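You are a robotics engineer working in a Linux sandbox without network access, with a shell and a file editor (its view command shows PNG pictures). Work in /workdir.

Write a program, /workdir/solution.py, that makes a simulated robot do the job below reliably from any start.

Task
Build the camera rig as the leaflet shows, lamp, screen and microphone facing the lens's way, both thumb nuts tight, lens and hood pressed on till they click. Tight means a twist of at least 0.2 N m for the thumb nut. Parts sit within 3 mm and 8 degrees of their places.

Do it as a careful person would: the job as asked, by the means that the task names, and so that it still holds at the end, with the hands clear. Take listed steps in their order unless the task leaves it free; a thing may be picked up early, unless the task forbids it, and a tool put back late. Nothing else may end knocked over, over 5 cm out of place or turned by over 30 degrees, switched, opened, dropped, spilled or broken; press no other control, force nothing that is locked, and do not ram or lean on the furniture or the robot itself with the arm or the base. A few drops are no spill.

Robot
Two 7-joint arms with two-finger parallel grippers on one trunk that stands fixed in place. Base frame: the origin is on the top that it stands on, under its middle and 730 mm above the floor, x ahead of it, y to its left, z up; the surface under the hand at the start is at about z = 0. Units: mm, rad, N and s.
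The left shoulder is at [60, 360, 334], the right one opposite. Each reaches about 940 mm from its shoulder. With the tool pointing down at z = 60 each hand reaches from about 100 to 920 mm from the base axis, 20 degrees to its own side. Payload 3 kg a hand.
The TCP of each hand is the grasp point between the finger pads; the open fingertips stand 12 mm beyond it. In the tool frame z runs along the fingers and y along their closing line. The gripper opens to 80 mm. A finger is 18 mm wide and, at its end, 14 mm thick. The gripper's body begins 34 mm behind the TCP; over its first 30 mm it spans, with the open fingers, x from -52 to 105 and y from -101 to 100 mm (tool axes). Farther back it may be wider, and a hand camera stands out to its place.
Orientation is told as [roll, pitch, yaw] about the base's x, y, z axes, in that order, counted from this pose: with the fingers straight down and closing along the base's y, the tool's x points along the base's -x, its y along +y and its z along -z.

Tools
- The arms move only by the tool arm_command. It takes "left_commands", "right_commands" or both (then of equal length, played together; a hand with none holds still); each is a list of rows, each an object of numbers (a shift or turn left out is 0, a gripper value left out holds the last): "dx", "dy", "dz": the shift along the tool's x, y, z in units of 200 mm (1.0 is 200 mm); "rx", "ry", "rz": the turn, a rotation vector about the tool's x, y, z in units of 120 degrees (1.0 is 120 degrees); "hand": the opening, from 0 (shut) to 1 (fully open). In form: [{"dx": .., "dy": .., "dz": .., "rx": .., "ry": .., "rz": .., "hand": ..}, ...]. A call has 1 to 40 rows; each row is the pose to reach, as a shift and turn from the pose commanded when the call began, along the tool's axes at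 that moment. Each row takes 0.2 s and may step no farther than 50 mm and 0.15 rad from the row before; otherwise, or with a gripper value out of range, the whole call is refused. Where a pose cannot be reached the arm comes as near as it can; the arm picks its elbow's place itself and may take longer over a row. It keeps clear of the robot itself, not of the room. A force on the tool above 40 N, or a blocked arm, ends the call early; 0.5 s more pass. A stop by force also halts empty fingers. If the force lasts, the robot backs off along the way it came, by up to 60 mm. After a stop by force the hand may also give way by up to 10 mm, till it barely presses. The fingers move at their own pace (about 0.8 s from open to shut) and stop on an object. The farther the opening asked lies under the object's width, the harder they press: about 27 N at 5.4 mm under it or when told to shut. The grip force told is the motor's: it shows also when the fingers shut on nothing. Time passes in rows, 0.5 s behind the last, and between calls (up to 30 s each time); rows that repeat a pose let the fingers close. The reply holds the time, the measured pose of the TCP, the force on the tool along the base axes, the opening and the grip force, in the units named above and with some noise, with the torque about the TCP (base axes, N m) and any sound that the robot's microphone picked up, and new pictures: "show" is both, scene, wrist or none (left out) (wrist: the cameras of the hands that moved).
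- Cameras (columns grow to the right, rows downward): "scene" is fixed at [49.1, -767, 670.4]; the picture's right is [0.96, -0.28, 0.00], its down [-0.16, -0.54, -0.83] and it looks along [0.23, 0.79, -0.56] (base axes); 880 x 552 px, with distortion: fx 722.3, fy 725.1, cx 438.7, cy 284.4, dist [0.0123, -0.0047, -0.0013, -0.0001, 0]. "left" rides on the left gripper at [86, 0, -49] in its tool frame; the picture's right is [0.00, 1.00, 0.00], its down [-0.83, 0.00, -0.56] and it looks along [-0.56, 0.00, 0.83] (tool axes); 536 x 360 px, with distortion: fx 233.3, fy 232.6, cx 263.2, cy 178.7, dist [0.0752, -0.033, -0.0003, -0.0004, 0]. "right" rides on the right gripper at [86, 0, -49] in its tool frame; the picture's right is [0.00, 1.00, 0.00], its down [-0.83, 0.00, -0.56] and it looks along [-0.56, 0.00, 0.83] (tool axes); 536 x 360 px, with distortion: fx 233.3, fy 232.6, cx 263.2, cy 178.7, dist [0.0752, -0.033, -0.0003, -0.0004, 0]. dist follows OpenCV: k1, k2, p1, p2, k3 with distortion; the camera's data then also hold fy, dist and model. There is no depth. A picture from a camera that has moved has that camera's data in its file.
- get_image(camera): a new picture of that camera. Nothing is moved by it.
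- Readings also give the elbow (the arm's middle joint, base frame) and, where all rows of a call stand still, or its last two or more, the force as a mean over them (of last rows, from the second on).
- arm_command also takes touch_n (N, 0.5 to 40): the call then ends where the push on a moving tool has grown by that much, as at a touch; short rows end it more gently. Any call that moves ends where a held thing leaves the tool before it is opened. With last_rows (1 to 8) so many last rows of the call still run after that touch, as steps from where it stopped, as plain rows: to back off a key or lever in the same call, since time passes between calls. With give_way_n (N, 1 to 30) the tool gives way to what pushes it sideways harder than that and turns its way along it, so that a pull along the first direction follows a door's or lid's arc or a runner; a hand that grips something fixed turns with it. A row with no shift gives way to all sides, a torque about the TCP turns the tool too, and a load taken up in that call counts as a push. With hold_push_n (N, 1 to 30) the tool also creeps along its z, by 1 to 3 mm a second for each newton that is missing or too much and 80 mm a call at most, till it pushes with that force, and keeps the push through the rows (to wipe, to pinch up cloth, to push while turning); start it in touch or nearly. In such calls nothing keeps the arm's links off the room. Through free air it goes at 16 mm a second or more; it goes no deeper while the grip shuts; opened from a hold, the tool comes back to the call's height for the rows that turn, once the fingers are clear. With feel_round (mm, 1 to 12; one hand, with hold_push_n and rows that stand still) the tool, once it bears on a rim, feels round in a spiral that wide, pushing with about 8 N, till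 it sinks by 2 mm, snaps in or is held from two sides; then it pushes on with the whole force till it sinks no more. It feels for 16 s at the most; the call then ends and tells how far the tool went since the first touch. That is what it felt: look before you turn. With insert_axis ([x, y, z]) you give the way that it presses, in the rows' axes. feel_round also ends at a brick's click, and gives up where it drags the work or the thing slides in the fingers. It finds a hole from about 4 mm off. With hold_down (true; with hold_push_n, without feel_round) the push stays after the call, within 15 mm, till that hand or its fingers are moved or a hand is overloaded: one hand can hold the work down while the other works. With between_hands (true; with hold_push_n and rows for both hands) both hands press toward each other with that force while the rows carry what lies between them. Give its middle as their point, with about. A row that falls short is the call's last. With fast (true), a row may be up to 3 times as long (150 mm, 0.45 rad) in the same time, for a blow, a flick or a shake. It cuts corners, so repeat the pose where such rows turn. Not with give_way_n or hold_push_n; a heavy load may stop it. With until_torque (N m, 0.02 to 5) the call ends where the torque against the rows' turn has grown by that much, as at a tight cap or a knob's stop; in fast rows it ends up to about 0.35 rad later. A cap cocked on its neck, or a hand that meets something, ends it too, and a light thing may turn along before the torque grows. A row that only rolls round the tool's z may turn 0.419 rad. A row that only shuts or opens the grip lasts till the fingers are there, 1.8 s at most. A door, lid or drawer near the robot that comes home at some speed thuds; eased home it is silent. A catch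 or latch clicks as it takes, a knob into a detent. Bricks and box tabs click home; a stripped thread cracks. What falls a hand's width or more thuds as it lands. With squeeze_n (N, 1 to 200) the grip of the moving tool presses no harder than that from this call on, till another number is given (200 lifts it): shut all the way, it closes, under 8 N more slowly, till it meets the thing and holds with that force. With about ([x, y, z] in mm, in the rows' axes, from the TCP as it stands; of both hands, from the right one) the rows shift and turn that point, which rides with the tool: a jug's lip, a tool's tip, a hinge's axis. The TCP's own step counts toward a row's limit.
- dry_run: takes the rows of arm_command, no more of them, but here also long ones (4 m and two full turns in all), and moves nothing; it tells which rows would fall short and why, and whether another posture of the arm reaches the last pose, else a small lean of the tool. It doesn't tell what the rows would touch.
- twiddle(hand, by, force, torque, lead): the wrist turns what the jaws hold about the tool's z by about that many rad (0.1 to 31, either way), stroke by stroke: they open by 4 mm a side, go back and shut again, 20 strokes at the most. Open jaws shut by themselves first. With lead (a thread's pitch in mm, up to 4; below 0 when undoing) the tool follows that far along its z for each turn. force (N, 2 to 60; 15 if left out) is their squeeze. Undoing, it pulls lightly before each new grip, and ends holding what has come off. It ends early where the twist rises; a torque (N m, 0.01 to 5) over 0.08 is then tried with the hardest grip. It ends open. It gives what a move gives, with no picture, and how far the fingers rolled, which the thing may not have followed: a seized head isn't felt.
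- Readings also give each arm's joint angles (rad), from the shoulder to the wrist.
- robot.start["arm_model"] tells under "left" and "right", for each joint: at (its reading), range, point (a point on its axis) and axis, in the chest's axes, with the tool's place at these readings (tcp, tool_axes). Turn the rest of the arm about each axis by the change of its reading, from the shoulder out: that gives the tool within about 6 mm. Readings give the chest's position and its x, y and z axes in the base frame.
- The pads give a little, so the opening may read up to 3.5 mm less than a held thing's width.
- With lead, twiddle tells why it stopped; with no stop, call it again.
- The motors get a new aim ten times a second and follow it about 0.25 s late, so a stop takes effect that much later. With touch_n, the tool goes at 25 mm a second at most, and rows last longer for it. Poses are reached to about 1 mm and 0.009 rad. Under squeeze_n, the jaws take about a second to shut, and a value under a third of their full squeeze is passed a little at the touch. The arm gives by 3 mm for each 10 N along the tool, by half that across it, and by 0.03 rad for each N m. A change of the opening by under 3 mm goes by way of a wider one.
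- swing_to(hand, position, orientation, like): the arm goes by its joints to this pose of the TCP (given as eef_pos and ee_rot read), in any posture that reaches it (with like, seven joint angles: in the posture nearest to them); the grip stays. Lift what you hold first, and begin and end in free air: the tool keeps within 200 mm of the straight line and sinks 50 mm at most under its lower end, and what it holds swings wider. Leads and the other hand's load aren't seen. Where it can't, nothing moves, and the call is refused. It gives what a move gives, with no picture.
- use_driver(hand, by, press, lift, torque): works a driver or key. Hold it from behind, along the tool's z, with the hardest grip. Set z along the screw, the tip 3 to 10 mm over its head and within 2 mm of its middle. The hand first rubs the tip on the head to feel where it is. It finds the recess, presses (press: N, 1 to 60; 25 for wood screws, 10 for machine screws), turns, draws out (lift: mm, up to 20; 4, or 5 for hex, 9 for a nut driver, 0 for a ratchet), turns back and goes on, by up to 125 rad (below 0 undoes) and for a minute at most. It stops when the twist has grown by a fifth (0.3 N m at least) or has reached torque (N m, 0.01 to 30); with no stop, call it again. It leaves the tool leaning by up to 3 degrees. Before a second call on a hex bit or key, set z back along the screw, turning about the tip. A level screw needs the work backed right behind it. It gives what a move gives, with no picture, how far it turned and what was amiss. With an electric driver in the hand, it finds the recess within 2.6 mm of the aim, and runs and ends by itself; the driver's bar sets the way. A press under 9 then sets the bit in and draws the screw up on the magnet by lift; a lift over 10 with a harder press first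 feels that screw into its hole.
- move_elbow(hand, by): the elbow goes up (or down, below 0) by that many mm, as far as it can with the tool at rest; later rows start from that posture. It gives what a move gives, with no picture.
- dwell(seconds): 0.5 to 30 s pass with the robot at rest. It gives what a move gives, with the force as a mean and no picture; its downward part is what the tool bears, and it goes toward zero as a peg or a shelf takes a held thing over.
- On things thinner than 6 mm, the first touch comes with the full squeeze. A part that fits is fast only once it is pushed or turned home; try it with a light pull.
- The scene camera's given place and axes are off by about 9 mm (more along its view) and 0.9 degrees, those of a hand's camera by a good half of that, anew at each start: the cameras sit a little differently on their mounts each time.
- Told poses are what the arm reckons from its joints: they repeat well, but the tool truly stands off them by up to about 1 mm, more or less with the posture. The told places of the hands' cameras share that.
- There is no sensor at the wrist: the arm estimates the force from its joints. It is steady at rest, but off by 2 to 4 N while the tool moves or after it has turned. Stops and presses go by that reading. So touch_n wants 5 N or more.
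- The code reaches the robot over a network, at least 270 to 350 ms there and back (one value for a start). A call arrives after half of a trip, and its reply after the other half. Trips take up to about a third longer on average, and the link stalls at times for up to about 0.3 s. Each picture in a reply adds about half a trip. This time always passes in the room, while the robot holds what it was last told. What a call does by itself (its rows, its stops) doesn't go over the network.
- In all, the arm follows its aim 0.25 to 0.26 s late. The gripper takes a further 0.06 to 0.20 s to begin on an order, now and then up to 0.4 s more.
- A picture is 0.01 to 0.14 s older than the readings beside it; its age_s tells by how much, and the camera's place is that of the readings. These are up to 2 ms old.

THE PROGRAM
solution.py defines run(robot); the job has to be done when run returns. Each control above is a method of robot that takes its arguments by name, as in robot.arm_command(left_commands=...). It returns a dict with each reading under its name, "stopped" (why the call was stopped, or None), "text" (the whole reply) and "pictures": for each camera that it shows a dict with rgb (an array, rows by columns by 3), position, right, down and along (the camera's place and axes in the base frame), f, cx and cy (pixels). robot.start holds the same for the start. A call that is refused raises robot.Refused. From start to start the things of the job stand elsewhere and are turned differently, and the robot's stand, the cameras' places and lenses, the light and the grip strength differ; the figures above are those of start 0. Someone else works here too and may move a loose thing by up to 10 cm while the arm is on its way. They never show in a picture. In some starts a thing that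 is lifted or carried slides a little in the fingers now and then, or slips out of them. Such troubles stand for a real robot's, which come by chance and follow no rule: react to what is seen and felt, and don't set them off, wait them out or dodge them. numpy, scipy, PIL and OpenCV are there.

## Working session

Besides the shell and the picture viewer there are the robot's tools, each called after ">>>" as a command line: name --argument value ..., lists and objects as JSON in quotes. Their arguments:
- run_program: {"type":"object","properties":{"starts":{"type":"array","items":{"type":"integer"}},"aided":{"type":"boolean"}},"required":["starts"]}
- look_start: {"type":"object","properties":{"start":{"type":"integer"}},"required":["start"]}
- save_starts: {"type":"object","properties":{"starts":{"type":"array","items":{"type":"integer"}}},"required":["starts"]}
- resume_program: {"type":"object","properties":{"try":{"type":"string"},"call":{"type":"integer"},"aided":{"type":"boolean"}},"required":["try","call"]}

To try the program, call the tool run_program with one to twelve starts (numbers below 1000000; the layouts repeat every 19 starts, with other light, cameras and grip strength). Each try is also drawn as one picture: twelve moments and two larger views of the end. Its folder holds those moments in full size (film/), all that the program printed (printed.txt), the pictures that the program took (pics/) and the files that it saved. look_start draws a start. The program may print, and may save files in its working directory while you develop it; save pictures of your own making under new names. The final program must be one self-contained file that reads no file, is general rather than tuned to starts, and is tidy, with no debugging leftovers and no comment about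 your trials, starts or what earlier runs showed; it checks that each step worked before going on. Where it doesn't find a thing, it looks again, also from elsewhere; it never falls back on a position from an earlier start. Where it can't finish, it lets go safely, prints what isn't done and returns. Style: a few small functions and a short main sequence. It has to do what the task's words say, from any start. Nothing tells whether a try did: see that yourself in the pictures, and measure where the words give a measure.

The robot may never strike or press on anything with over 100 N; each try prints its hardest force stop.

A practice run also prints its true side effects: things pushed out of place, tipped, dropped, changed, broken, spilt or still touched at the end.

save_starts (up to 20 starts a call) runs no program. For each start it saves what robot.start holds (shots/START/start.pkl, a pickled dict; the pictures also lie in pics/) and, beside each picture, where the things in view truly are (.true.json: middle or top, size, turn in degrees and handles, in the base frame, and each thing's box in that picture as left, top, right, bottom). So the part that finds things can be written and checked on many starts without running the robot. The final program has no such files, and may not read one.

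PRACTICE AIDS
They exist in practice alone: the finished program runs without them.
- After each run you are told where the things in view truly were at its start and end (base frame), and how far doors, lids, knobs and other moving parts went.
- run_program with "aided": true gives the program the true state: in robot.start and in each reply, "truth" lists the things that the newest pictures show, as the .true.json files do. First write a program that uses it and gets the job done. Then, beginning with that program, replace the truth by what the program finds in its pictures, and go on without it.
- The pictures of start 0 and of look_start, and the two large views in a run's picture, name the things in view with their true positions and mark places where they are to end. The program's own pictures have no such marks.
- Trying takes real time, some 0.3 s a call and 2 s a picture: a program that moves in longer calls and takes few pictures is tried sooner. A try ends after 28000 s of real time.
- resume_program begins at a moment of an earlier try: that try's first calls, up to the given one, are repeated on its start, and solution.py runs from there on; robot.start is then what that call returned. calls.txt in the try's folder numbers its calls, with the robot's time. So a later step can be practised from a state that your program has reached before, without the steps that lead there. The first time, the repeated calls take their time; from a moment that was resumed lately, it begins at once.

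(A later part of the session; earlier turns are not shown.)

```bash
cd /workdir/dev; cat d_motion.py e_vision.py
```

```text
from c_arm import *
# ---------------------------------------------------------------- obstacles and moving

CAMERA_MOUNT = frame((86, 0, -49), Rotation.from_matrix(np.array([[0, 1, 0], [-0.8274, 0, -0.5617], [-0.5617, 0, 0.8274]]).T).as_matrix())
FAR = 30.0


class Mount:
    """Where a hand camera sits in its tool's frame."""
    local = seat = CAMERA_MOUNT


class Obstacles:
    """Surface points of things, flat bounds (normal, offset) and spheres of the robot."""

    def __init__(self, points, bounds, spheres):
        self.tree, self.bounds, self.spheres = cKDTree(points, leafsize=32, balanced_tree=False), bounds, spheres

    def room(self, centres, radii):
        """Least gap (FAR at most) between each set of spheres and the things and bounds."""
        gaps = (centres @ self.bounds[:, :3].T - self.bounds[:, 3]).min(-1) - radii
        for pick in (radii < 10, (radii >= 10) & (radii < 40), radii >= 40):
            if pick.any():
                found = self.tree.query(centres[:, pick], distance_upper_bound=radii[pick].max() + FAR)[0]
                gaps[:, pick] = np.minimum(gaps[:, pick], found - radii[pick])
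        return np.minimum(gaps.min(1), FAR)

    def hand_room(self, poses, shape):
        return self.room(apply(poses, shape[:, :3]), shape[:, 3])

    def arm_room(self, chain, q, shape):
        """Least gap of hand and links, with some extra berth for the links and round the robot."""
        T, links = chain.link_balls(q)
        hand = apply(T, shape[:, :3])
        gaps = np.minimum(self.room(hand, shape[:, 3]), self.room(links[:, 3:, :3], links[0, 3:, 3]) - 12)
        coarse = np.concatenate([links, np.c_[hand, np.tile(shape[:, 3:], (len(q), 1, 1))][:, ::5]], 1)
        for own, others in ((coarse[:, 3:], self.spheres[None]), (coarse[:, 12:], chain.trunk_balls()[None]), (coarse[:, 12:], links[:, :4])):
            apart = np.linalg.norm(own[:, :, None, :3] - others[:, None, :, :3], axis=-1) - own[:, :, None, 3] - others[:, None, :, 3]
            gaps = np.minimum(gaps, apart.min((1, 2)) - 10)
        return gaps


def between(A, B, step, degrees):
    """Poses along the straight way from A (left out) to B."""
    v = gap(A, B)
    n = int(np.ceil(max(np.linalg.norm(v[:3]) / step, np.linalg.norm(v[3:]) / degrees, 1e-6)))
    return [A @ nudge(v * i / n) for i in range(1, n + 1)]


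def find_path(chain, start, goal, clear):
    """Postures that lead from start to goal by straight joint moves, all passing clear(); None if there are none."""
    def free(a, b):
        steps = span(0, 1, 0.03 / max(np.abs(b - a).max(), 0.03))
        return all(clear(a + s[:, None] * (b - a)).all() for s in (steps[::4], steps))

    def raised(q, rise):
        up, ok = chain.solve(moved(chain.forward(q[None])[0], rise), q[None])
        return up[0] if ok[0] and free(q, up[0]) else None

    if free(start, goal):
        return [goal]
    trees = [[[start]], [[goal]]]
    for rise in ((0, 0, 60), (0, 0, 140), (-70, 0, 110), (0, 0, 240), (-120, 0, 200)):
        for near, far in (trees, trees[::-1]):
            up = raised(near[0][0], rise)
            if up is not None:
                near.append([near[0][0], up])
    ways = sorted((a + b[::-1] for a in trees[0] for b in trees[1]), key=lambda w: np.abs(np.diff(w, axis=0)).max(1).sum() + 0.5 * len(w))
    for way in ways:
        joint = 1 if len(way) == 4 or (len(way) == 3 and any(way[1] is a[-1] for a in trees[0])) else 0
        if free(way[joint], way[joint + 1]):
            return way[1:]
    for _ in range(60):
        a, b = (tree[RNG.integers(len(tree))] for tree in trees)
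        via = np.clip((a[-1] + b[-1]) / 2 + RNG.normal(0, 0.4, 7) - [0, 0.3, 0, 0, 0, 0, 0], *(chain.limits + [0.1, -0.1]).T)
        if clear(via[None])[0] and free(a[-1], via) and free(via, b[-1]):
            return (a + [via] + b[::-1])[1:]
    return None


class Arm:
    """One arm with its gripper and camera."""

    def __init__(self, robot, side):
        self.robot, self.side, self.chain = robot, side, Chain(robot.start, side)
        self.mount, self.outward = Mount(), 1 if side == 'left' else -1
        self.held, self.hold, self.load = None, None, np.zeros((0, 4))
        self.way_back, self.shunned = [], []
        self.read(robot.start)
        self.aim = self.pose

    def read(self, reply):
        self.reply = reply
        value = lambda name: np.array(reply[f'{self.side}_{name}'], float)
        self.pose = frame(value('eef_pos'), Rotation.from_euler('xyz', value('ee_rot')).as_matrix()) @ TOOL_DOWN
        self.q, self.force, self.torque = value('joint angles'), value('force'), value('wrist_torque')
        self.opening = float(value('opening'))
        return reply

    def shape(self):
        return np.vstack([hand_balls(self.opening), self.load])

    def spheres(self):
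        """Coarse cover of the whole arm, for the other one to avoid."""
        T, links = self.chain.link_balls(self.q[None])
        hand = np.vstack([balls(0, span(-70, 70, 35), -70, 52), balls(0, (-30, 30), -10, 40), balls((-40, 55, 92), 0, -65, 30),
                          balls(0, 0, -135, 70), self.load[::10] + [0, 0, 0, 10]])
        return np.vstack([self.chain.trunk_balls(), links[0], np.c_[apply(T[0], hand[:, :3]), hand[:, 3]]])

    def follow(self, poses, opening=None, **options):
        """Plays the poses as rows of one call."""
        rows = []
        for T in poses:
            v = gap(self.aim, T) / [200, 200, 200, 120, 120, 120]
            rows.append(dict(zip(('dx', 'dy', 'dz', 'rx', 'ry', 'rz'), v.tolist())))
            if opening is not None:
                rows[-1]['hand'] = float(np.clip(opening / 80, 0, 1))
        reply = self.read(self.robot.arm_command(**{self.side + '_commands': rows}, **options))
        self.aim = self.pose if reply['stopped'] else poses[-1]
        return reply

    def move(self, *goals, step=30, **options):
        """Goes straight from goal to goal."""
        poses = [pose for a, b in zip((self.aim, *goals), goals) for pose in between(a, b, step, 7)]
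        for i in range(0, len(poses), 36):
            reply = self.follow(poses[i:i + 36], **options)
            if reply['stopped']:
                break
        return reply

    def reach(self, *goals, **options):
        """A move that has to get there."""
        if self.move(*goals, **options)['stopped'] or np.abs(gap(self.pose, goals[-1])).max() > 4:
            raise Trouble(f'the {self.side} hand cannot get to its place')

    def ease_to(self, goal):
        """A small correction, which stops at a touch."""
        if np.abs(gap(self.aim, goal)).max() > 30:
            raise Trouble(f'the {self.side} hand is far from its place')
        self.reach(goal, step=4, touch_n=9)

    def back_out(self):
        way, self.way_back = self.way_back, []
        if way:
            self.move(*way, step=20)

    def twiddle(self, **options):
        reply = self.read(self.robot.twiddle(hand=self.side, **options))
        self.aim = self.pose
        return reply

    def set_opening(self, opening):
        return self.follow([self.aim], opening)

    def swing(self, q):
        T = self.chain.forward(q[None])[0][0]
        angles = Rotation.from_matrix((T @ TOOL_DOWN)[:3, :3]).as_euler('xyz')
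        try:
            stopped = self.read(self.robot.swing_to(hand=self.side, position=T[:3, 3].tolist(), orientation=angles.tolist(), like=q.tolist()))['stopped']
        except self.robot.Refused as refusal:
            stopped = refusal
        self.aim = self.pose if stopped else T
        if stopped:
            raise Trouble(f'the {self.side} arm does not get through: {stopped}')

    def postures(self, goals, obstacles, shape, margin):
        """For each goal the best clear posture and its cost (infinite where there is none)."""
        seeds = np.concatenate([self.chain.seeds(goals), np.tile(self.q, (len(goals), 1, 1))], 1)
        q, ok = self.chain.solve(np.repeat(goals, seeds.shape[1], 0), seeds.reshape(-1, 7), 18, 0.5)
        ok &= self.chain.slack(q) > 0.1
        if ok.any():
            ok[ok] = obstacles.arm_room(self.chain, q[ok], shape) > margin
        cost = 0.25 * np.abs(q - self.q).max(1) + 3 * np.maximum(0, 0.5 - self.chain.slack(q)) + 0.3 * np.abs(q[:, 2])
        cost = np.where(ok, cost + np.maximum(0, 0.9 - q[:, 3]), np.inf).reshape(len(goals), -1)
        best = cost.argmin(1)
        return q.reshape(len(goals), -1, 7)[np.arange(len(goals)), best], cost.min(1)

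    def travel(self, q, obstacles):
        """Goes to a posture on a clear way; False if there is none."""
        shape = self.shape()
        ends = np.array([self.q, q])
        tight = obstacles.arm_room(self.chain, ends, shape) - 1.5

        def clear(qs):
            apart = np.abs(qs[:, None] - ends).max(2)
            return obstacles.arm_room(self.chain, qs, shape) > np.minimum(14, (tight + 40 * apart).min(1))

        path = find_path(self.chain, self.q, q, clear)
        for waypoint in path or ():
            self.swing(waypoint)
        return path is not None
from b_shapes import *
from d_motion import *
# ---------------------------------------------------------------- fitting shapes to pictures

ROUND = ('side grip', 'thumb nut', 'lens', 'hood', 'windscreen')
LYING_FREE = np.array([20, 20, 0, 0, 0, 20.0])


class Thing:
    """A shape at a pose; with a parent (a thing or an arm) it rides on that."""

    def __init__(self, name, shape, local, parent=None):
        self.name, self.shape, self.local, self.parent = name, shape, local, parent

    @property
    def pose(self):
        return self.local if self.parent is None else self.parent.pose @ self.local

    def lineage(self):
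        return [self] + (self.parent.lineage() if isinstance(self.parent, Thing) else [])

    @property
    def centre(self):
        return apply(self.pose, self.shape.centre)

    def points(self):
        return apply(self.pose, self.shape.points)

    def cast(self, origin, rays):
        t, colour, normal = self.shape.cast(apply(inv(self.pose), origin), rays @ self.pose[:3, :3])
        return t, colour, normal @ self.pose[:3, :3].T


class View:
    """A picture of a hand camera, with its colours scaled so that the table is 1."""

    def __init__(self, picture, arm, hidden=np.zeros((0, 4))):
        self.mount, self.tool, self.opening, self.local = arm.mount, arm.pose, arm.opening, np.eye(4)
        self.focal, self.middle = np.array([picture['f'], picture['fy']]), np.array([picture['cx'], picture['cy']])
        self.k1, self.k2, self.p1, self.p2 = picture['dist'][:4]
        rgb = picture['rgb'].astype(np.float32)
        self.size = np.array(rgb.shape[1::-1])
        self.mask = self.outline_mask(hidden)
        self.image = rgb / table_colour(rgb, self.mask)
        tone = tones(cv2.GaussianBlur(self.image, (0, 0), 0.7))
        slant, calm = edge_slant(tone)
        self.tones, self.slant, self.bare = (a.astype(np.float16) for a in (tone, slant, calm * likeness(tone, tones(COLOURS[0]))))
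        self.plain = (calm > 0.4) & (tone[..., 0] > -1.1) & (np.hypot(tone[..., 1], tone[..., 2]) < 0.14)

    @property
    def camera(self):
        return self.tool @ self.mount.local @ self.local

    def pixels(self, c):
        """Pixels of points given in the camera's frame."""
        depth = np.maximum(c[..., 2], 5)
        x, y = np.clip(c[..., 0] / depth, -1.3, 1.3), np.clip(c[..., 1] / depth, -1.0, 1.0)
        r = x * x + y * y
        gain = 1 + r * (self.k1 + self.k2 * r) + 2 * (self.p1 * y + self.p2 * x)
        return np.stack([x * gain + self.p2 * r, y * gain + self.p1 * r], -1) * self.focal + self.middle

    def project(self, points):
        return self.pixels(apply(inv(self.camera), points))

    def rays(self, pixels):
        """Rays (camera's frame, depth 1) through pixels."""
        rays = np.c_[(pixels - self.middle) / self.focal, np.ones(len(pixels))]
        for _ in range(5):
            rays[:, :2] += (pixels - self.pixels(100 * rays)) / self.focal
        return rays

    def outline_mask(self, hidden):
        """Which pixels are free of the fingers and of the hidden spheres."""
        mask = np.ones(self.size[::-1], np.uint8)
        for points in finger_hulls(self.opening):
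            cv2.fillConvexPoly(mask, cv2.convexHull(self.pixels(apply(inv(self.mount.local), points)).astype(np.int32)), 0)
        for centre, radius in zip(apply(inv(self.camera), hidden[:, :3]), hidden[:, 3]):
            rim = centre + radius * unit(grid(*[(-1, -0.4, 0.4, 1)] * 3))
            if rim[:, 2].min() > 5:
                cv2.fillConvexPoly(mask, cv2.convexHull(self.pixels(rim).astype(np.int32)), 0)
        mask[:3], mask[-3:], mask[:, :3], mask[:, -3:] = 0, 0, 0, 0
        return mask > 0

    def may_show(self, thing):
        return self.mask[self.index(self.project(apply(thing.pose, thing.shape.points[::23])))].any()

    def index(self, pixels):
        u = np.clip(np.rint(pixels).astype(int), 0, self.size - 1)
        return u[..., 1], u[..., 0]

    def sample(self, pixels):
        u = pixels.astype(np.float32)
        return cv2.remap(self.image, u[..., 0], u[..., 1], cv2.INTER_LINEAR, borderMode=cv2.BORDER_REPLICATE)


def finger_hulls(opening):
    pad = grid((-10, 10), (-1, 15.5), (-7, 13))
    shank = np.vstack([grid((-10, 10), (8, 18), (-5,)), grid((-11.5, 11.5), (15, 27.5), (-30,))])
    root = grid((-12, 12), (0, 28), (-27, -40))
    return [(p + [0, opening / 2, 0]) * [1, side, 1] for p in (pad, shank, root) for side in (1, -1)]


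def table_colour(rgb, mask):
    """The usual colour of the smooth, grey, bright part of a picture."""
    soft = cv2.GaussianBlur(rgb, (0, 0), 2)
    grey = soft.mean(2)
    rough = cv2.dilate(grey, np.ones((9, 9))) - cv2.erode(grey, np.ones((9, 9)))
    plain = mask & (rough < 0.08 * grey) & (np.ptp(soft, axis=2) < 0.3 * grey)
    plain = plain if plain.sum() > 500 else mask
    return np.median(soft[plain & (grey >= np.percentile(grey[plain], 35))], 0)


def tones(rgb):
    """Brightness and two hues on a log scale."""
    return np.log(np.maximum(rgb, 0) + 0.05) @ np.array([[1 / 3, 1, 0], [1 / 3, -1, -1], [1 / 3, 0, 1]], np.float32)


def likeness(seen, expected):
    """From 0 to 1, how well tones agree; light and gloss may pale or deepen a hue."""
    size = np.hypot(expected[..., 1], expected[..., 2]) + 1e-6
    d = seen - expected
    along = (d[..., 1] * expected[..., 1] + d[..., 2] * expected[..., 2]) / size
    across = np.maximum(d[..., 1] ** 2 + d[..., 2] ** 2 - along ** 2, 0)
    return np.exp(-0.5 * ((d[..., 0] / 0.4) ** 2 + (along / (0.055 + 0.42 * size)) ** 2 + across / (0.055 + 0.15 * size) ** 2))


def edge_slant(image):
    """For each pixel the doubled angle of the edges near it, as long as they are clear, and how calm it is there."""
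    gx, gy = (ndimage.gaussian_filter(image, (0.9, 0.9, 0), order=order) for order in ((0, 1, 0), (1, 0, 0)))
    xx, xy, yy = (cv2.GaussianBlur((a * b).sum(2), (0, 0), 1.0) for a, b in ((gx, gx), (gx, gy), (gy, gy)))
    total = xx + yy + 0.035 ** 2
    return np.stack([yy - xx, -2 * xy], -1) / total[..., None], 0.035 ** 2 / total


def trace(things, origin, rays):
    """Distance (in ray lengths), colour and normal of what the rays meet first; the table if nothing else."""
    t = np.where(rays[:, 2] < -1e-6, (origin[2] + 1) / np.maximum(-rays[:, 2], 1e-6), 1e3)
    colour, normal, ways = np.zeros(len(rays), int), np.tile(Z, (len(rays), 1)), unit(rays)
    for thing in things:
        near = np.flatnonzero(np.linalg.norm(np.cross(ways, thing.centre - origin), axis=1) < thing.shape.radius + 1)
        if len(near):
            hit = thing.cast(origin, rays[near])
            first = hit[0] < t[near]
            for old, new in zip((t, colour, normal), hit):
                old[near[first]] = new[first]
    return t, colour, normal


def shaded(colour, normal):
    return COLOURS[colour] * (0.54 + 0.46 * np.maximum(normal[..., 2:], -0.5))


def facing_edges(edges, eye):
    """Where a shape's edges appear from eye (both in its frame), their tangents, whether they face it, and whether as an outline."""
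    core, tangent, a, b, radius, side = np.split(edges, (3, 6, 9, 12, 13), 1)
    sight = unit(eye - core)
    towards = (a * sight).sum(-1), (b * sight).sum(-1)
    across, middle = unit(np.cross(tangent, sight)), unit(a + b)
    across *= np.where(side != 0, side, np.sign((across * middle).sum(-1, keepdims=True)))
    square = np.cross(tangent, np.cross(eye - core, tangent))
    lean = np.minimum(radius / np.linalg.norm(square, axis=-1, keepdims=True), 1)
    across = lean * unit(square) + np.sqrt(1 - lean ** 2) * across
    outline = (np.minimum(*towards) < 0.05) | (side[:, 0] != 0)
    shown = ((np.maximum(*towards) > 0) | (side[:, 0] != 0)) & (np.abs((tangent * sight).sum(-1)) < 0.97)
    return core + radius * np.where(outline[..., None], across, middle), tangent, shown, outline


class Match:
    """Where a picture shows the edges of a thing, looked for within reach pixels of where its pose puts them."""

    def __init__(self, view, thing, scene, reach, most=400):
        self.view, self.thing = view, thing
        eye = view.camera[:3, 3]
        points, tangent, shown, outline = facing_edges(thing.shape.edges, apply(inv(thing.pose), eye))
        world, tangent = apply(thing.pose, points), tangent @ thing.pose[:3, :3].T
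        keep = np.flatnonzero(shown & view.mask[view.index(view.project(world))])
        keep = keep[np.unique(np.linspace(0, len(keep) - 1, min(most, len(keep))).astype(int))]
        rays = world[keep] - eye
        distance = np.linalg.norm(rays, axis=1)
        pixel, soft = distance / view.focal[0], (thing.shape.edges[keep, 12] * (thing.shape.edges[keep, 13] == 0))
        aside = unit(np.cross(tangent[keep], rays))
        t, colour, normal = trace(scene, eye, np.vstack([rays + aside * (np.sign(k) * 0.45 * soft + k * pixel)[:, None] for k in (0, 0.9, -0.9, 2.4, -2.4)]))
        t, colour, look = t.reshape(5, -1), colour.reshape(5, -1), shaded(colour, normal).reshape(5, -1, 3)
        distinct = (colour[1] != colour[2]) | (np.linalg.norm(np.subtract(*normal.reshape(5, -1, 3)[1:3]), axis=1) > 0.5)
        good = distinct & ((1 - t[0]) * distance < 1 + 3 * soft) & ((1 - t[1:3].min(0)) * distance < 12)
        self.blur = np.hypot(0.5, (0.12 + np.where(outline[keep], 0.05, 0.4) * soft) / pixel)[good]
        self.index = keep[good]
        self.points, self.step, self.unsure = points[self.index], (look[1] - look[2])[good], np.isin(colour[1:3, good], UNSURE).any(0)
        narrow = (colour[1:3] != colour[3:]).any(0)[good]
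        self.expected = np.clip(np.linalg.norm(self.step, axis=1) / 0.3, 0.3, 1) * np.where(narrow, 0.2, 1)
        self.pixels = view.project(world[self.index])
        along = unit(view.project(world[self.index] + 0.2 * tangent[self.index]) - self.pixels)
        self.normals = along[:, ::-1] * [-1, 1]
        self.normals *= np.sign(((view.project((world[keep] + 0.2 * aside)[good]) - self.pixels) * self.normals).sum(1))[:, None]
        self.offsets, self.weights = self.search(along, reach) if good.any() else np.zeros((2, 0))
        self.targets = (self.pixels * self.normals).sum(1) + self.offsets

    def search(self, along, reach):
        s = np.arange(-2 * int(reach) - 6, 2 * int(reach) + 7) / 2
        line = self.pixels[:, None] + s[:, None] * self.normals[:, None]
        profile = sum(self.view.sample(line + k * along[:, None]) for k in (-1, 0, 1)) / 3
        slope = 2 * ndimage.gaussian_filter1d(profile, 1.3, axis=1, order=1)
        strength = np.linalg.norm(slope, axis=2)
        agree = (slope * unit(self.step)[:, None]).sum(2) / (strength + 1e-6)
        sure = (~self.unsure * np.clip(np.linalg.norm(self.step, axis=1) / 0.12, 0, 1))[:, None]
        clarity = strength ** 2 / (strength ** 2 + 0.04 ** 2) * (1 - sure * (1 - np.clip(agree + 0.2, 0, 1)))
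        peak = (strength >= np.roll(strength, 1, 1)) & (strength > np.roll(strength, -1, 1)) & (np.abs(s) <= reach)
        k = (peak * clarity * strength ** 0.3 * np.exp(-(s / reach) ** 2)).argmax(1).clip(1, len(s) - 2)
        n, self.peaks = np.arange(len(k)), peak * clarity * (self.expected * 0.5 / self.blur)[:, None]
        before, at, after = strength[n, k - 1], strength[n, k], strength[n, k + 1]
        fine = np.clip((before - after) / np.minimum(2 * (before - 2 * at + after), -1e-9), -0.5, 0.5)
        return s[k] + fine / 2, clarity[n, k] * peak[n, k] * self.expected

    def linear(self):
        """The points, how far (pixels) each is from its edge, and the change of that for a shift of the point."""
        camera, world = self.view.camera, apply(self.thing.pose, self.points)
        c = apply(inv(camera), world)
        level = (self.view.pixels(c + np.vstack([0 * X, 0.01 * np.eye(3)])[:, None]) * self.normals).sum(2)
        return world, self.targets - level[0], (level[1:] - level[0]).T / 0.01 @ camera[:3, :3].T

    def support(self):
        """How much of the expected edge is there, and how much is expected."""
        return (self.weights * np.exp(-0.5 * (self.linear()[1] / (0.5 + self.blur)) ** 2)).sum(), self.expected.sum()

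    def agreement(self, pivot, steps, width):
        """For each of many small steps about a pivot, how much edge lies within about width pixels of the points."""
        world, _, gradient = self.linear()
        bump = np.exp(-0.5 * (np.arange(-8 * width, 8 * width + 1) / (2 * width)) ** 2)
        field = np.minimum(ndimage.convolve1d(self.peaks, bump, axis=1, mode='constant'), self.peaks.max(1, keepdims=True))
        at = np.rint(2 * twist_rows(world, gradient, pivot) @ steps.T).astype(int) + field.shape[1] // 2
        return np.take_along_axis(field, at.clip(0, field.shape[1] - 1), 1).sum(0)


def twist_rows(world, gradient, pivot):
    R = pivot[:3, :3]
    return np.c_[gradient @ R, np.radians(np.cross(world - pivot[:3, 3], gradient) @ R)]


class Leeway:
    """How far (mm and degrees, about a pivot in its own frame) a thing, camera mount or view may stray from an anchor."""

    def __init__(self, item, spread, pivot=np.eye(4), anchor=None):
        self.item, self.spread, self.pivot = item, np.array(spread) + 1e-6, pivot
        self.anchor = item.local if anchor is None else anchor

    def strayed(self):
        return gap(self.anchor @ self.pivot, self.item.local @ self.pivot)

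    def step(self, v):
        self.item.local = self.item.local @ self.pivot @ nudge(v) @ inv(self.pivot)


def on_table(thing, spread=LYING_FREE):
    spins = thing.name in ROUND and abs(thing.pose[2, 2]) > 0.99
    return Leeway(thing, np.multiply(spread, [1, 1, 1, 1, 1, not spins]), inv(thing.pose) @ frame(thing.centre))


def adjust(matches, leeways, scale, rounds=3):
    """Uses the leeways to make the matched edges fall into place. Returns the spreads that remain."""
    column = {leeway.item: 6 * i for i, leeway in enumerate(leeways)}
    spread = np.concatenate([leeway.spread for leeway in leeways])
    for _ in range(rounds):
        H, b = np.diag(spread ** -2.0), -np.concatenate([leeway.strayed() for leeway in leeways]) / spread ** 2
        for match in matches:
            world, miss, gradient = match.linear()
            weight = match.weights / (1 + miss ** 2 / (scale ** 2 + match.blur ** 2)) ** 2 / match.blur ** 2 / (1 + match.weights.sum() / 25)
            things, cameras = ([k for k in keys if k in column] for keys in (match.thing.lineage(), (match.view.mount, match.view)))
            J = np.hstack([twist_rows(world, gradient, k.pose @ leeways[column[k] // 6].pivot) for k in things]
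                          + [-twist_rows(world, gradient, match.view.camera) for _ in cameras])
            at = np.concatenate([column[k] + np.arange(6) for k in things + cameras])
            H[np.ix_(at, at)] += J.T @ (J * weight[:, None])
            b[at] += J.T @ (miss * weight)
        covariance = np.linalg.inv(H)
        for leeway, step in zip(leeways, (covariance @ b).reshape(-1, 6)):
            leeway.step(step)
    return np.sqrt(np.diag(covariance)).reshape(-1, 6)


def matches_of(things, views, others, reach, most):
    scene = things + [other for other in others if other not in things]
    matches = [Match(view, thing, scene, reach, most) for thing in things for view in views if view.may_show(thing)]
    return [match for match in matches if len(match.index)]


def hunt(leeway, things, views, others, spread, reach=26):
    """Tries steps of about spread all round, and takes the one that puts most edges of the things onto edges of the views."""
    matches, best = matches_of(things, views, others, reach, 250), np.zeros(6)
    for share, width in ((1, 2), (0.25, 1)) if matches else ():
        steps = best + share * np.array(spread) * RNG.normal(size=(2500, 6)) * span(0, 1, 1 / 2499)[:, None] ** 0.2
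        score = sum(match.agreement(leeway.item.pose @ leeway.pivot, steps, width) for match in matches)
        best = steps[np.argmax(score * (1 - 0.012 * ((steps / (np.array(spread) + 1e-6)) ** 2).sum(1)))]
    leeway.step(best)


def fit(leeways, views, others, reaches=(5, 3, 2), most=400):
    """Draws things onto their edges in the views. Returns for each the share of its edges that is then borne out."""
    things = [leeway.item for leeway in leeways if isinstance(leeway.item, Thing)]
    for reach in reaches:
        matches = matches_of(things, views, others, reach, most)
        adjust(matches, leeways, 0.4 * reach)
    sums = np.array([sum((np.array(m.support()) for m in matches if m.thing is thing), np.zeros(2)) for thing in things])
    return sums[:, 0] / (sums[:, 1] + 5)
```

```bash
cd /workdir/dev; cat f_parts.py g_survey.py h_find.py
```

```text
from e_vision import *
# ---------------------------------------------------------------- the parts: origin under the middle, front towards -y

FORWARD = turn(X, 90)


def peg(x, y, z, colour, at=(0, 0)):
    sides = (at[0] - x, at[0] + x), (at[1] - y, at[1] + y)
    return block(*sides, (z[0], z[1] - 1.5), colour, 0), block(*sides, (z[1] - 1.5, z[1]), colour, 0, 1)


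def disc(radius, z, colour, at=np.eye(4)):
    return cylinder(radius, (z - 0.1, z + 0.05), colour, 0, at)


def patch(x, y, z, colour):
    return block(x, y, (z - 0.1, z + 0.05), colour, 0)


SHAPES = {
    'baseplate': Shape(
        block(100, 60, (0, 14), 'slate', 1.5), *peg(17.5, 5.7, (14, 22), 'steel', (0, -25)),
        *[cylinder(4, (14, 119), 'steel', 0.8, shift(x, -25)) for x in (-76, 76)],
        *[block((-79.8, -10.2), y, (14, 26), 'black', 0) for y in ((15.2, 19.6), (52.4, 56.8))],
        *[block(x, (19.6, 52.4), (14, 26), 'black', 0) for x in ((-79.8, -75.4), (-14.6, -10.2))],
        block((46, 64), (29, 47), (14, 125), 'steel', 1), *peg(6, 4.5, (125, 137), 'steel', (55, 38))),
    'power bank': Shape(block(30, 16, (0, 40), 'beige', 1)),
    'release plate': Shape(block(35, 20, (0, 12), 'red', 1), *peg(16, 5, (12, 21), 'steel')),
    'camera': Shape(
        block(55, 23, (0, 64.3), 'black', 3), block(18, 20.7, (64.3, 78.3), 'black', 0, 4.8),
        cylinder(24.5, (23, 30), 'steel', 0, shift(z=33.2) @ FORWARD), disc(19.1, 30, 'black', shift(z=33.2) @ FORWARD),
        patch((-49.25, -30.75), 15.25, 64.3, 'hole'), patch((38.7, 41.3), 12.3, 64.3, 'hole'),
        *[patch(x, 14.7, 64.3, 'blue') for x in ((35.8, 38.3), (41.7, 44.2))]),
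    'memory card': Shape(block(1.1, 12, (0, 32), 'blue', 0.2), step=2),
    'battery': Shape(block(9, 15, (0, 42), 'green', 1)),
    'side grip': Shape(cylinder(13.9, (0, 91), 'brown', 0), disc(4.25, 91, 'hole')),
    'bridge bar': Shape(block(92, 18, (0, 8), 'steel', 0.5), *[disc(4.5, 8, 'hole', shift(x)) for x in (-76, 76)],
                        *peg(6, 4.5, (8, 20), 'black', (-24, 0)), *peg(4.5, 6, (8, 20), 'blue', (34, 0))),
    'thumb nut': Shape(cylinder(13.5, (0, 14), 'gold', 0), disc(4.1, 14, 'hole')),
    'lens': Shape(cylinder(18.7, (0, 7), 'steel', 0), cylinder(24, (7, 44), 'black', 0), cylinder(24.1, (38, 40.5), 'blue', 0),
                  cylinder(21, (44, 52.2), 'black', 0.5), disc(17, 52.2, 'glass')),
    'hood': Shape(cylinder(25.3, (0, 8), 'black', 0), cylinder(26.8, (8, 22), 'black', 0), disc(23.2, 22, 'open')),
    'shock mount': Shape(block(10, 12, (0, 22), 'blue', 2), *peg(4.5, 6, (22, 34), 'black')),
    'lamp': Shape(block(28, 11, (0, 52), 'white', 1), block(22, (-11.05, -10.9), (8, 48), 'leds', 0),
                  *[block(x, (-17.3, -11), (0, 40), 'white') for x in ((-28, -23), (23, 28))]),
    'microphone': Shape(
        block(8.6, 8.8, (0, 18), 'black', 0.5), cylinder(9.5, (-35, 13), 'steel', 1, shift(z=25.5) @ FORWARD),
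        cylinder(8.2, (13, 43), 'steel', 1.5, shift(z=25.5) @ FORWARD),
        *[cylinder(8.3, (y, y + 1.4), 'vents', 0, shift(z=25.5) @ FORWARD) for y in span(18, 38.8, 4.2)], step=2),
    'filter': Shape(block(25, 1.5, (0, 58), 'amber', 0.2)),
    'windscreen': Shape(cylinder(14.6, (0, 31), 'red', 0), cylinder(12.8, (31, 35.3), 'red', 0), cylinder(8.5, (35.3, 38.3), 'red', 0)),
    'monitor': Shape(block(42, 10, (0, 62), 'black', 2), block(38.5, (-10.05, -9.9), (14, 58), 'screen', 0),
                     block(26, (9.9, 10.05), (26.8, 53.2), 'vents', 0)),
}
HOLDERS = {'memory card': block(15, 20, (-5, 11), 'wood', 0.5), 'filter': block(32, 15, (-5, 12), 'wood', 0.5)}
ONE_WAY = ('baseplate', 'camera', 'bridge bar', 'lamp', 'microphone', 'monitor')
LOOKALIKES = {'shock mount': (0, 90), **dict.fromkeys(ONE_WAY, (0, 180))}
from e_vision import *
# ---------------------------------------------------------------- calibrating the hand cameras


def match_features(views):
    """Pairs of rays to the same spot: the two views' numbers and the two rays (cameras' frames)."""
    sift = cv2.SIFT_create(900, contrastThreshold=0.02, enable_precise_upscale=True)
    found = []
    for view in views:
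        grey = np.clip(150 * view.image.mean(2), 0, 255).astype(np.uint8)
        spots, marks = sift.detectAndCompute(grey, cv2.erode(view.mask.astype(np.uint8), np.ones((11, 11))))
        found.append((view.rays(np.array([s.pt for s in spots]).reshape(-1, 2)), marks))
    rows = [np.r_[i, j, found[i][0][a.queryIdx], found[j][0][a.trainIdx]]
            for i, j in itertools.combinations(range(len(views)), 2)
            if np.linalg.norm(views[i].camera[:3, 3] - views[j].camera[:3, 3]) > 60 and min(len(found[i][0]), len(found[j][0])) > 2
            for a, b in cv2.BFMatcher().knnMatch(found[i][1], found[j][1], k=2) if a.distance < 0.72 * b.distance]
    rows = np.array(rows)
    return rows[:, 0].astype(int), rows[:, 1].astype(int), rows[:, 2:5], rows[:, 5:]


def calibrate(arms, views):
    """Sets the camera mounts so that rays to the same spots meet. Returns those spots."""
    i, j, first, second = match_features(views)

    def rays(x):
        for arm, v in zip(arms, x.reshape(-1, 6)):
            arm.mount.local = CAMERA_MOUNT @ nudge(v)
        T = np.array([view.camera for view in views])
        return T[i, :3, 3], T[j, :3, 3], unit((T[i, :3, :3] @ first[..., None])[..., 0]), unit((T[j, :3, :3] @ second[..., None])[..., 0])

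    def misses(x):
        p, q, a, b = rays(x)
        apart = (np.cross(a, b) * (p - q)).sum(1) / np.hypot(*np.linalg.norm(np.cross([a, b], p - q), axis=2))
        return np.r_[apart * views[0].focal[0], 0.2 * x / np.tile([5, 5, 5, 0.5, 0.5, 0.5], len(arms))]

    x = np.zeros(6 * len(arms))
    for scale in (3, 1, 0.4):
        x = least_squares(misses, x, loss='cauchy', f_scale=scale, x_scale=np.tile([5, 5, 5, 0.5, 0.5, 0.5], len(arms))).x
    good = np.abs(misses(x)[:len(i)]) < 0.7
    p, q, a, b = rays(x)
    normal = np.cross(a, b)
    depth = (np.cross(q - p, b) * normal).sum(1) / (normal ** 2).sum(1)
    return (p + depth[:, None] * a)[good & (depth > 50) & (np.linalg.norm(normal, axis=1) > 0.14)]


LEAFLET = Shape(block((0, 1), 210, (0, 297), 'white', 0), step=6)


def find_leaflets(spots, views):
    """The leaflets, largest patch of print first: sheets that lean back by 30 degrees."""
    spots, found = spots[(spots[:, 2] > 20) & (spots[:, 2] < 260) & (spots[:, 0] > 300)], []
    while len(spots) > 25 and len(found) < 2:
        best = np.zeros(len(spots), bool)
        for yaw in span(-25, 25, 0.5):
            lean = turn(Z, yaw) @ turn(Y, 30)
            local = spots @ lean[:3, :3]
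            depth = np.argmax(np.convolve(np.bincount(np.clip(local[:, 0], 0, 900).astype(int)), np.ones(5), 'same')) + 0.5
            flat = np.abs(local[:, 0] - depth) < 3
            side = np.sort(local[flat, 1])
            runs = np.split(side, np.flatnonzero(np.diff(side) > 70) + 1)
            run = max(runs, key=len)
            if len(run) > best.sum():
                left, right = run[-1] + 14, run[0] - 14
                middle = (left + right) / 2 if left - right > 380 else left - 210 if abs(left) < abs(right) else right + 210
                best, pose = flat & np.isin(local[:, 1], run), turn(Z, yaw) @ shift(depth / np.cos(np.radians(30)), middle) @ turn(Y, 30)
        if best.sum() < 25:
            break
        found.append(Thing('leaflet', LEAFLET, pose))
        fit([on_table(found[-1], (1, 20, 0, 0, 0, 1))], views, found, (16, 8, 4, 2))
        spots = spots[np.abs(apply(inv(pose), spots)[:, 1]) > 240]
    return found
from f_parts import *
# ---------------------------------------------------------------- finding the parts

CELL = 4.0


def some(rows, count):
    return rows[RNG.permutation(len(rows))[:count]]


def upper_skin(shape, pose):
    return shape.skin[(shape.skin[:, 6] != UNSURE[1]) & (shape.skin[:, 3:6] @ pose[2, :3] > -0.3)]


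def unexplained(view, things):
    """Which pixels of a view show none of the things."""
    mask = view.mask.astype(np.uint8)
    for thing in things:
        for solid in thing.shape.solids:
            c = apply(inv(view.camera) @ thing.pose, solid.hull)
            if c[:, 2].min() > 5:
                cv2.fillConvexPoly(mask, cv2.convexHull(np.rint(view.pixels(c)).astype(np.int32)), 0)
    return mask > 0


class Cells:
    """The space over a stretch of the table, as columns of small cubes."""

    def __init__(self, low, high):
        self.ground = grid(*[np.arange(a, b, CELL) for a, b in zip(low[:2], high)], (0,))
        self.heights = np.arange(low[2], high[2], CELL)
        self.size = np.array([len(np.arange(a, b, CELL)) for a, b in zip(low, high)])

    def seen_in(self, view):
        """Batches of the columns that a view shows, with the pixels of their cubes."""
        near = np.flatnonzero(view.mask[view.index(view.project(self.ground[:, None] + np.outer(self.heights[::8], Z)))].any(1))
        for columns in np.array_split(near, 1 + len(near) // 1500):
            yield columns, view.index(view.project(self.ground[columns, None] + np.outer(self.heights, Z)))


class Votes(Cells):
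    """For each cube the share (0 to 255) of the views that show each colour there."""

    def __init__(self, views, known, low, high):
        super().__init__((*low, 0), (*high, 95))
        self.count = np.zeros((len(self.ground), len(self.heights)), np.uint8)
        total = np.zeros((*self.count.shape, len(COLOURS)), np.uint16)
        for view in views:
            mask, tone = unexplained(view, known), view.tones.astype(np.float32)
            looks = np.stack([((likeness(tone, tones(0.85 * colour)) if k else view.bare) * mask * 255).astype(np.uint8) for k, colour in enumerate(COLOURS)], -1)
            for columns, at in self.seen_in(view):
                total[columns] += looks[at]
                self.count[columns] += mask[at]
        self.planes = np.empty(total.shape[::-1], np.uint8)
        for k, plane in enumerate(self.planes):
            plane[:] = (total[..., k] / (self.count + np.float32(0.5))).T

    def poses(self, shape, rest, yaws, others, most=900):
        """The poses that the votes favour: the shape's colours within it, the bare table round it."""
        low = lambda rows: rows[rows[:, 2] < self.heights[-1]]
        skin = upper_skin(shape, rest)
        skin = some(low(np.c_[apply(rest, skin[:, :3] - 1.5 * skin[:, 3:6]), skin[:, 6]]), 50)
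        edges = apply(rest, shape.main_edges[shape.main_edges[:, 13] == 0, :3])
        edges = some(low(edges[edges[:, 2] > 3]), 40)
        ways, outline = shape.solids[0].ring(16, 6), apply(rest, shape.points)
        rim = outline[(outline @ ways.T).argmax(0)] + 9 * ways
        rim[:, 2] = outline[:, 2].mean()
        samples = np.vstack([skin, np.c_[np.vstack([edges, rim]), np.zeros(len(edges) + len(rim))]])
        weights = np.concatenate([np.full(len(rows), weight / len(rows), np.float32) for rows, weight in ((skin, 1), (edges, -1), (rim, 0.5))])
        middle = int(np.clip(apply(rest, shape.centre)[2] / CELL, 1, 4))
        busy = ((self.planes[0, middle] < 150) & (self.count[:, middle] > 0)).reshape(self.size[:2])
        columns = np.flatnonzero(ndimage.binary_dilation(busy, iterations=3))
        for other in others:
            columns = columns[other.shape.depth(apply(inv(other.pose), self.ground[columns] + 8 * Z)) > 5]
        strides = np.array([self.size[1], 1, self.size[0] * self.size[1]])
        turns = np.array([turn(Z, yaw) for yaw in yaws])
        offsets = np.rint(apply(turns, samples[:, :3]) / CELL).astype(int) @ strides + samples[:, 3].astype(int) * self.size.prod()
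        score = lambda rows: np.array([weights @ self.planes.take(row[:, None] + columns, mode='clip') for row in rows])
        columns = np.sort(columns[np.argsort(-score(offsets[::4]).max(0))[:1500]])
        scores = score(offsets)
        k, column = np.unravel_index(np.argsort(-np.ravel(scores))[:most], (len(yaws), len(columns)))
        return moved(np.array([turn(Z, yaw) @ rest for yaw in yaws])[k], self.ground[columns[column]])


def pose_scores(shape, poses, views, masks):
    """How well edges and colours bear out the shape at each pose."""
    edges, skin = some(shape.main_edges, 70), some(upper_skin(shape, poses[0]), 50)
    expected = tones(shaded(skin[:, 6].astype(int), skin[:, 3:6] @ poses[0, :3, :3].T))
    sums = np.zeros((4, len(poses)))
    for view, mask in zip(views, masks):
        near = np.flatnonzero(view.mask[view.index(view.project(apply(poses, shape.centre[None])[:, 0]))])
        T, seen = inv(view.camera) @ poses[near], np.where(mask, 1, 0.25) * view.mask
        eye = inv(T)[:, None, :3, 3]
        points, tangent, shown, _ = facing_edges(edges, eye)
        pixels = view.pixels(apply(T, points))
        way, at = unit(view.pixels(apply(T, points + tangent)) - pixels), view.index(pixels)
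        slant = view.slant[at]
        agree = slant[..., 0] * (way[..., 0] ** 2 - way[..., 1] ** 2) + 2 * slant[..., 1] * way[..., 0] * way[..., 1]
        sums[:2, near] += [(agree * shown * mask[at]).sum(1), (shown * seen[at]).sum(1)]
        at, shown = view.index(view.pixels(apply(T, skin[:, :3]))), (unit(eye - skin[:, :3]) * skin[:, 3:6]).sum(-1) > 0.15
        like = likeness(view.tones[at], expected) - 0.5 * view.bare[at] * (skin[:, 6] != UNSURE[0])
        sums[2:, near] += [(like * shown * mask[at]).sum(1), (shown * seen[at]).sum(1)]
    return sums[0] / (sums[1] + 10) + 0.6 * sums[2] / (sums[3] + 8)


def colour_match(thing, views, others):
    """How well each colour of a thing is borne out where the views should show it."""
    skin = thing.shape.skin[thing.shape.skin[:, 6] != UNSURE[1]]
    skin = np.vstack([skin[skin[:, 6] == c][::1 + (skin[:, 6] == c).sum() // 120] for c in np.unique(skin[:, 6])])
    world, normals, colours = apply(thing.pose, skin[:, :3]), skin[:, 3:6] @ thing.pose[:3, :3].T, skin[:, 6].astype(int)
    total, count = np.zeros((2, len(COLOURS)))
    for view in views:
        eye, at = view.camera[:3, 3], view.index(view.project(world))
        t, first, _ = trace([thing, *others], eye, world - eye)
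        shown = view.mask[at] & (t > 0.995) & (first == colours) & ((unit(eye - world) * normals).sum(1) > 0.2)
        total += np.bincount(colours, shown * likeness(view.tones[at], tones(shaded(colours, normals))), len(total))
        count += np.bincount(colours, shown, len(total))
    weight = np.minimum(count, 60) ** 0.5
    return (weight * total / (count + 1e-6)).sum() / (weight.sum() + 1e-6)


def showing(views, thing, most=7):
    """The nearest views that have the thing in them."""
    return sorted((v for v in views if v.mask[v.index(v.project(thing.centre))]), key=lambda v: np.linalg.norm(v.camera[:3, 3] - thing.centre))[:most]


def settle(thing, views, others, reaches=(5, 3, 2), most=120, yaws=None):
    """Fits a roughly placed thing, also turned in ways that look alike, and returns how well it is then borne out."""
    views, others, tried = showing(views, thing), [other for other in others if other is not thing], []
    for thing.local in [thing.pose @ turn(Z, yaw) for yaw in yaws or LOOKALIKES.get(thing.name, (0,))]:
        support = fit([on_table(thing)], views, others, reaches, most)[0]
        tried.append((support + 0.6 * colour_match(thing, views, others), thing.local))
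    belief, thing.local = max(tried, key=lambda t: t[0])
    return belief


def find(name, shape, rest, votes, views, others):
    """The likeliest place of a shape that lies as rest puts it: how well it is borne out, and the thing."""
    yaws = [0] if abs(rest[2, 2]) > 0.99 and name in ROUND else span(0, 360, np.clip(250 / shape.radius, 3, 12))[1:]
    poses = votes.poses(shape, rest, yaws, others)
    scores = pose_scores(shape, poses, views, [unexplained(view, others) for view in views])
    best, top = (0.0, None), scores.max()
    for _ in range(7):
        k = scores.argmax()
        if scores[k] < 0.7 * top or best[0] > 1:
            break
        thing = Thing(name, shape, poses[k])
        best = max(best, (settle(thing, views, others), thing), key=lambda b: b[0])
        scores[np.linalg.norm(poses[:, :3, 3] - poses[k, :3, 3], axis=1) < 6] = -1
    return best


def find_clutter(views, known, low, high):
    """Points of whatever else stands on the table: cells that hardly any view shows as plain ground."""
    cells = Cells((*low, 6), (*high, 130))
    busy, plain = np.zeros((2, len(cells.ground), len(cells.heights)), np.uint8)
    for view in views:
        mask = unexplained(view, known)
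        signs = ndimage.binary_erosion(mask, iterations=4) & ~view.plain, mask & view.plain
        for columns, at in cells.seen_in(view):
            busy[columns] += signs[0][at]
            plain[columns] += signs[1][at]
    solid = (busy >= 3 + 4 * plain).reshape(cells.size)
    labels, _ = ndimage.label(solid, np.ones((3, 3, 3)))
    solid &= np.isin(np.arange(labels.max() + 1), labels[..., :4])[labels] & (np.bincount(labels.ravel()) > 40)[labels]
    columns, levels = np.nonzero((solid & ~ndimage.binary_erosion(solid)).reshape(busy.shape))
    return cells.ground[columns] + np.outer(cells.heights[levels], Z)
```

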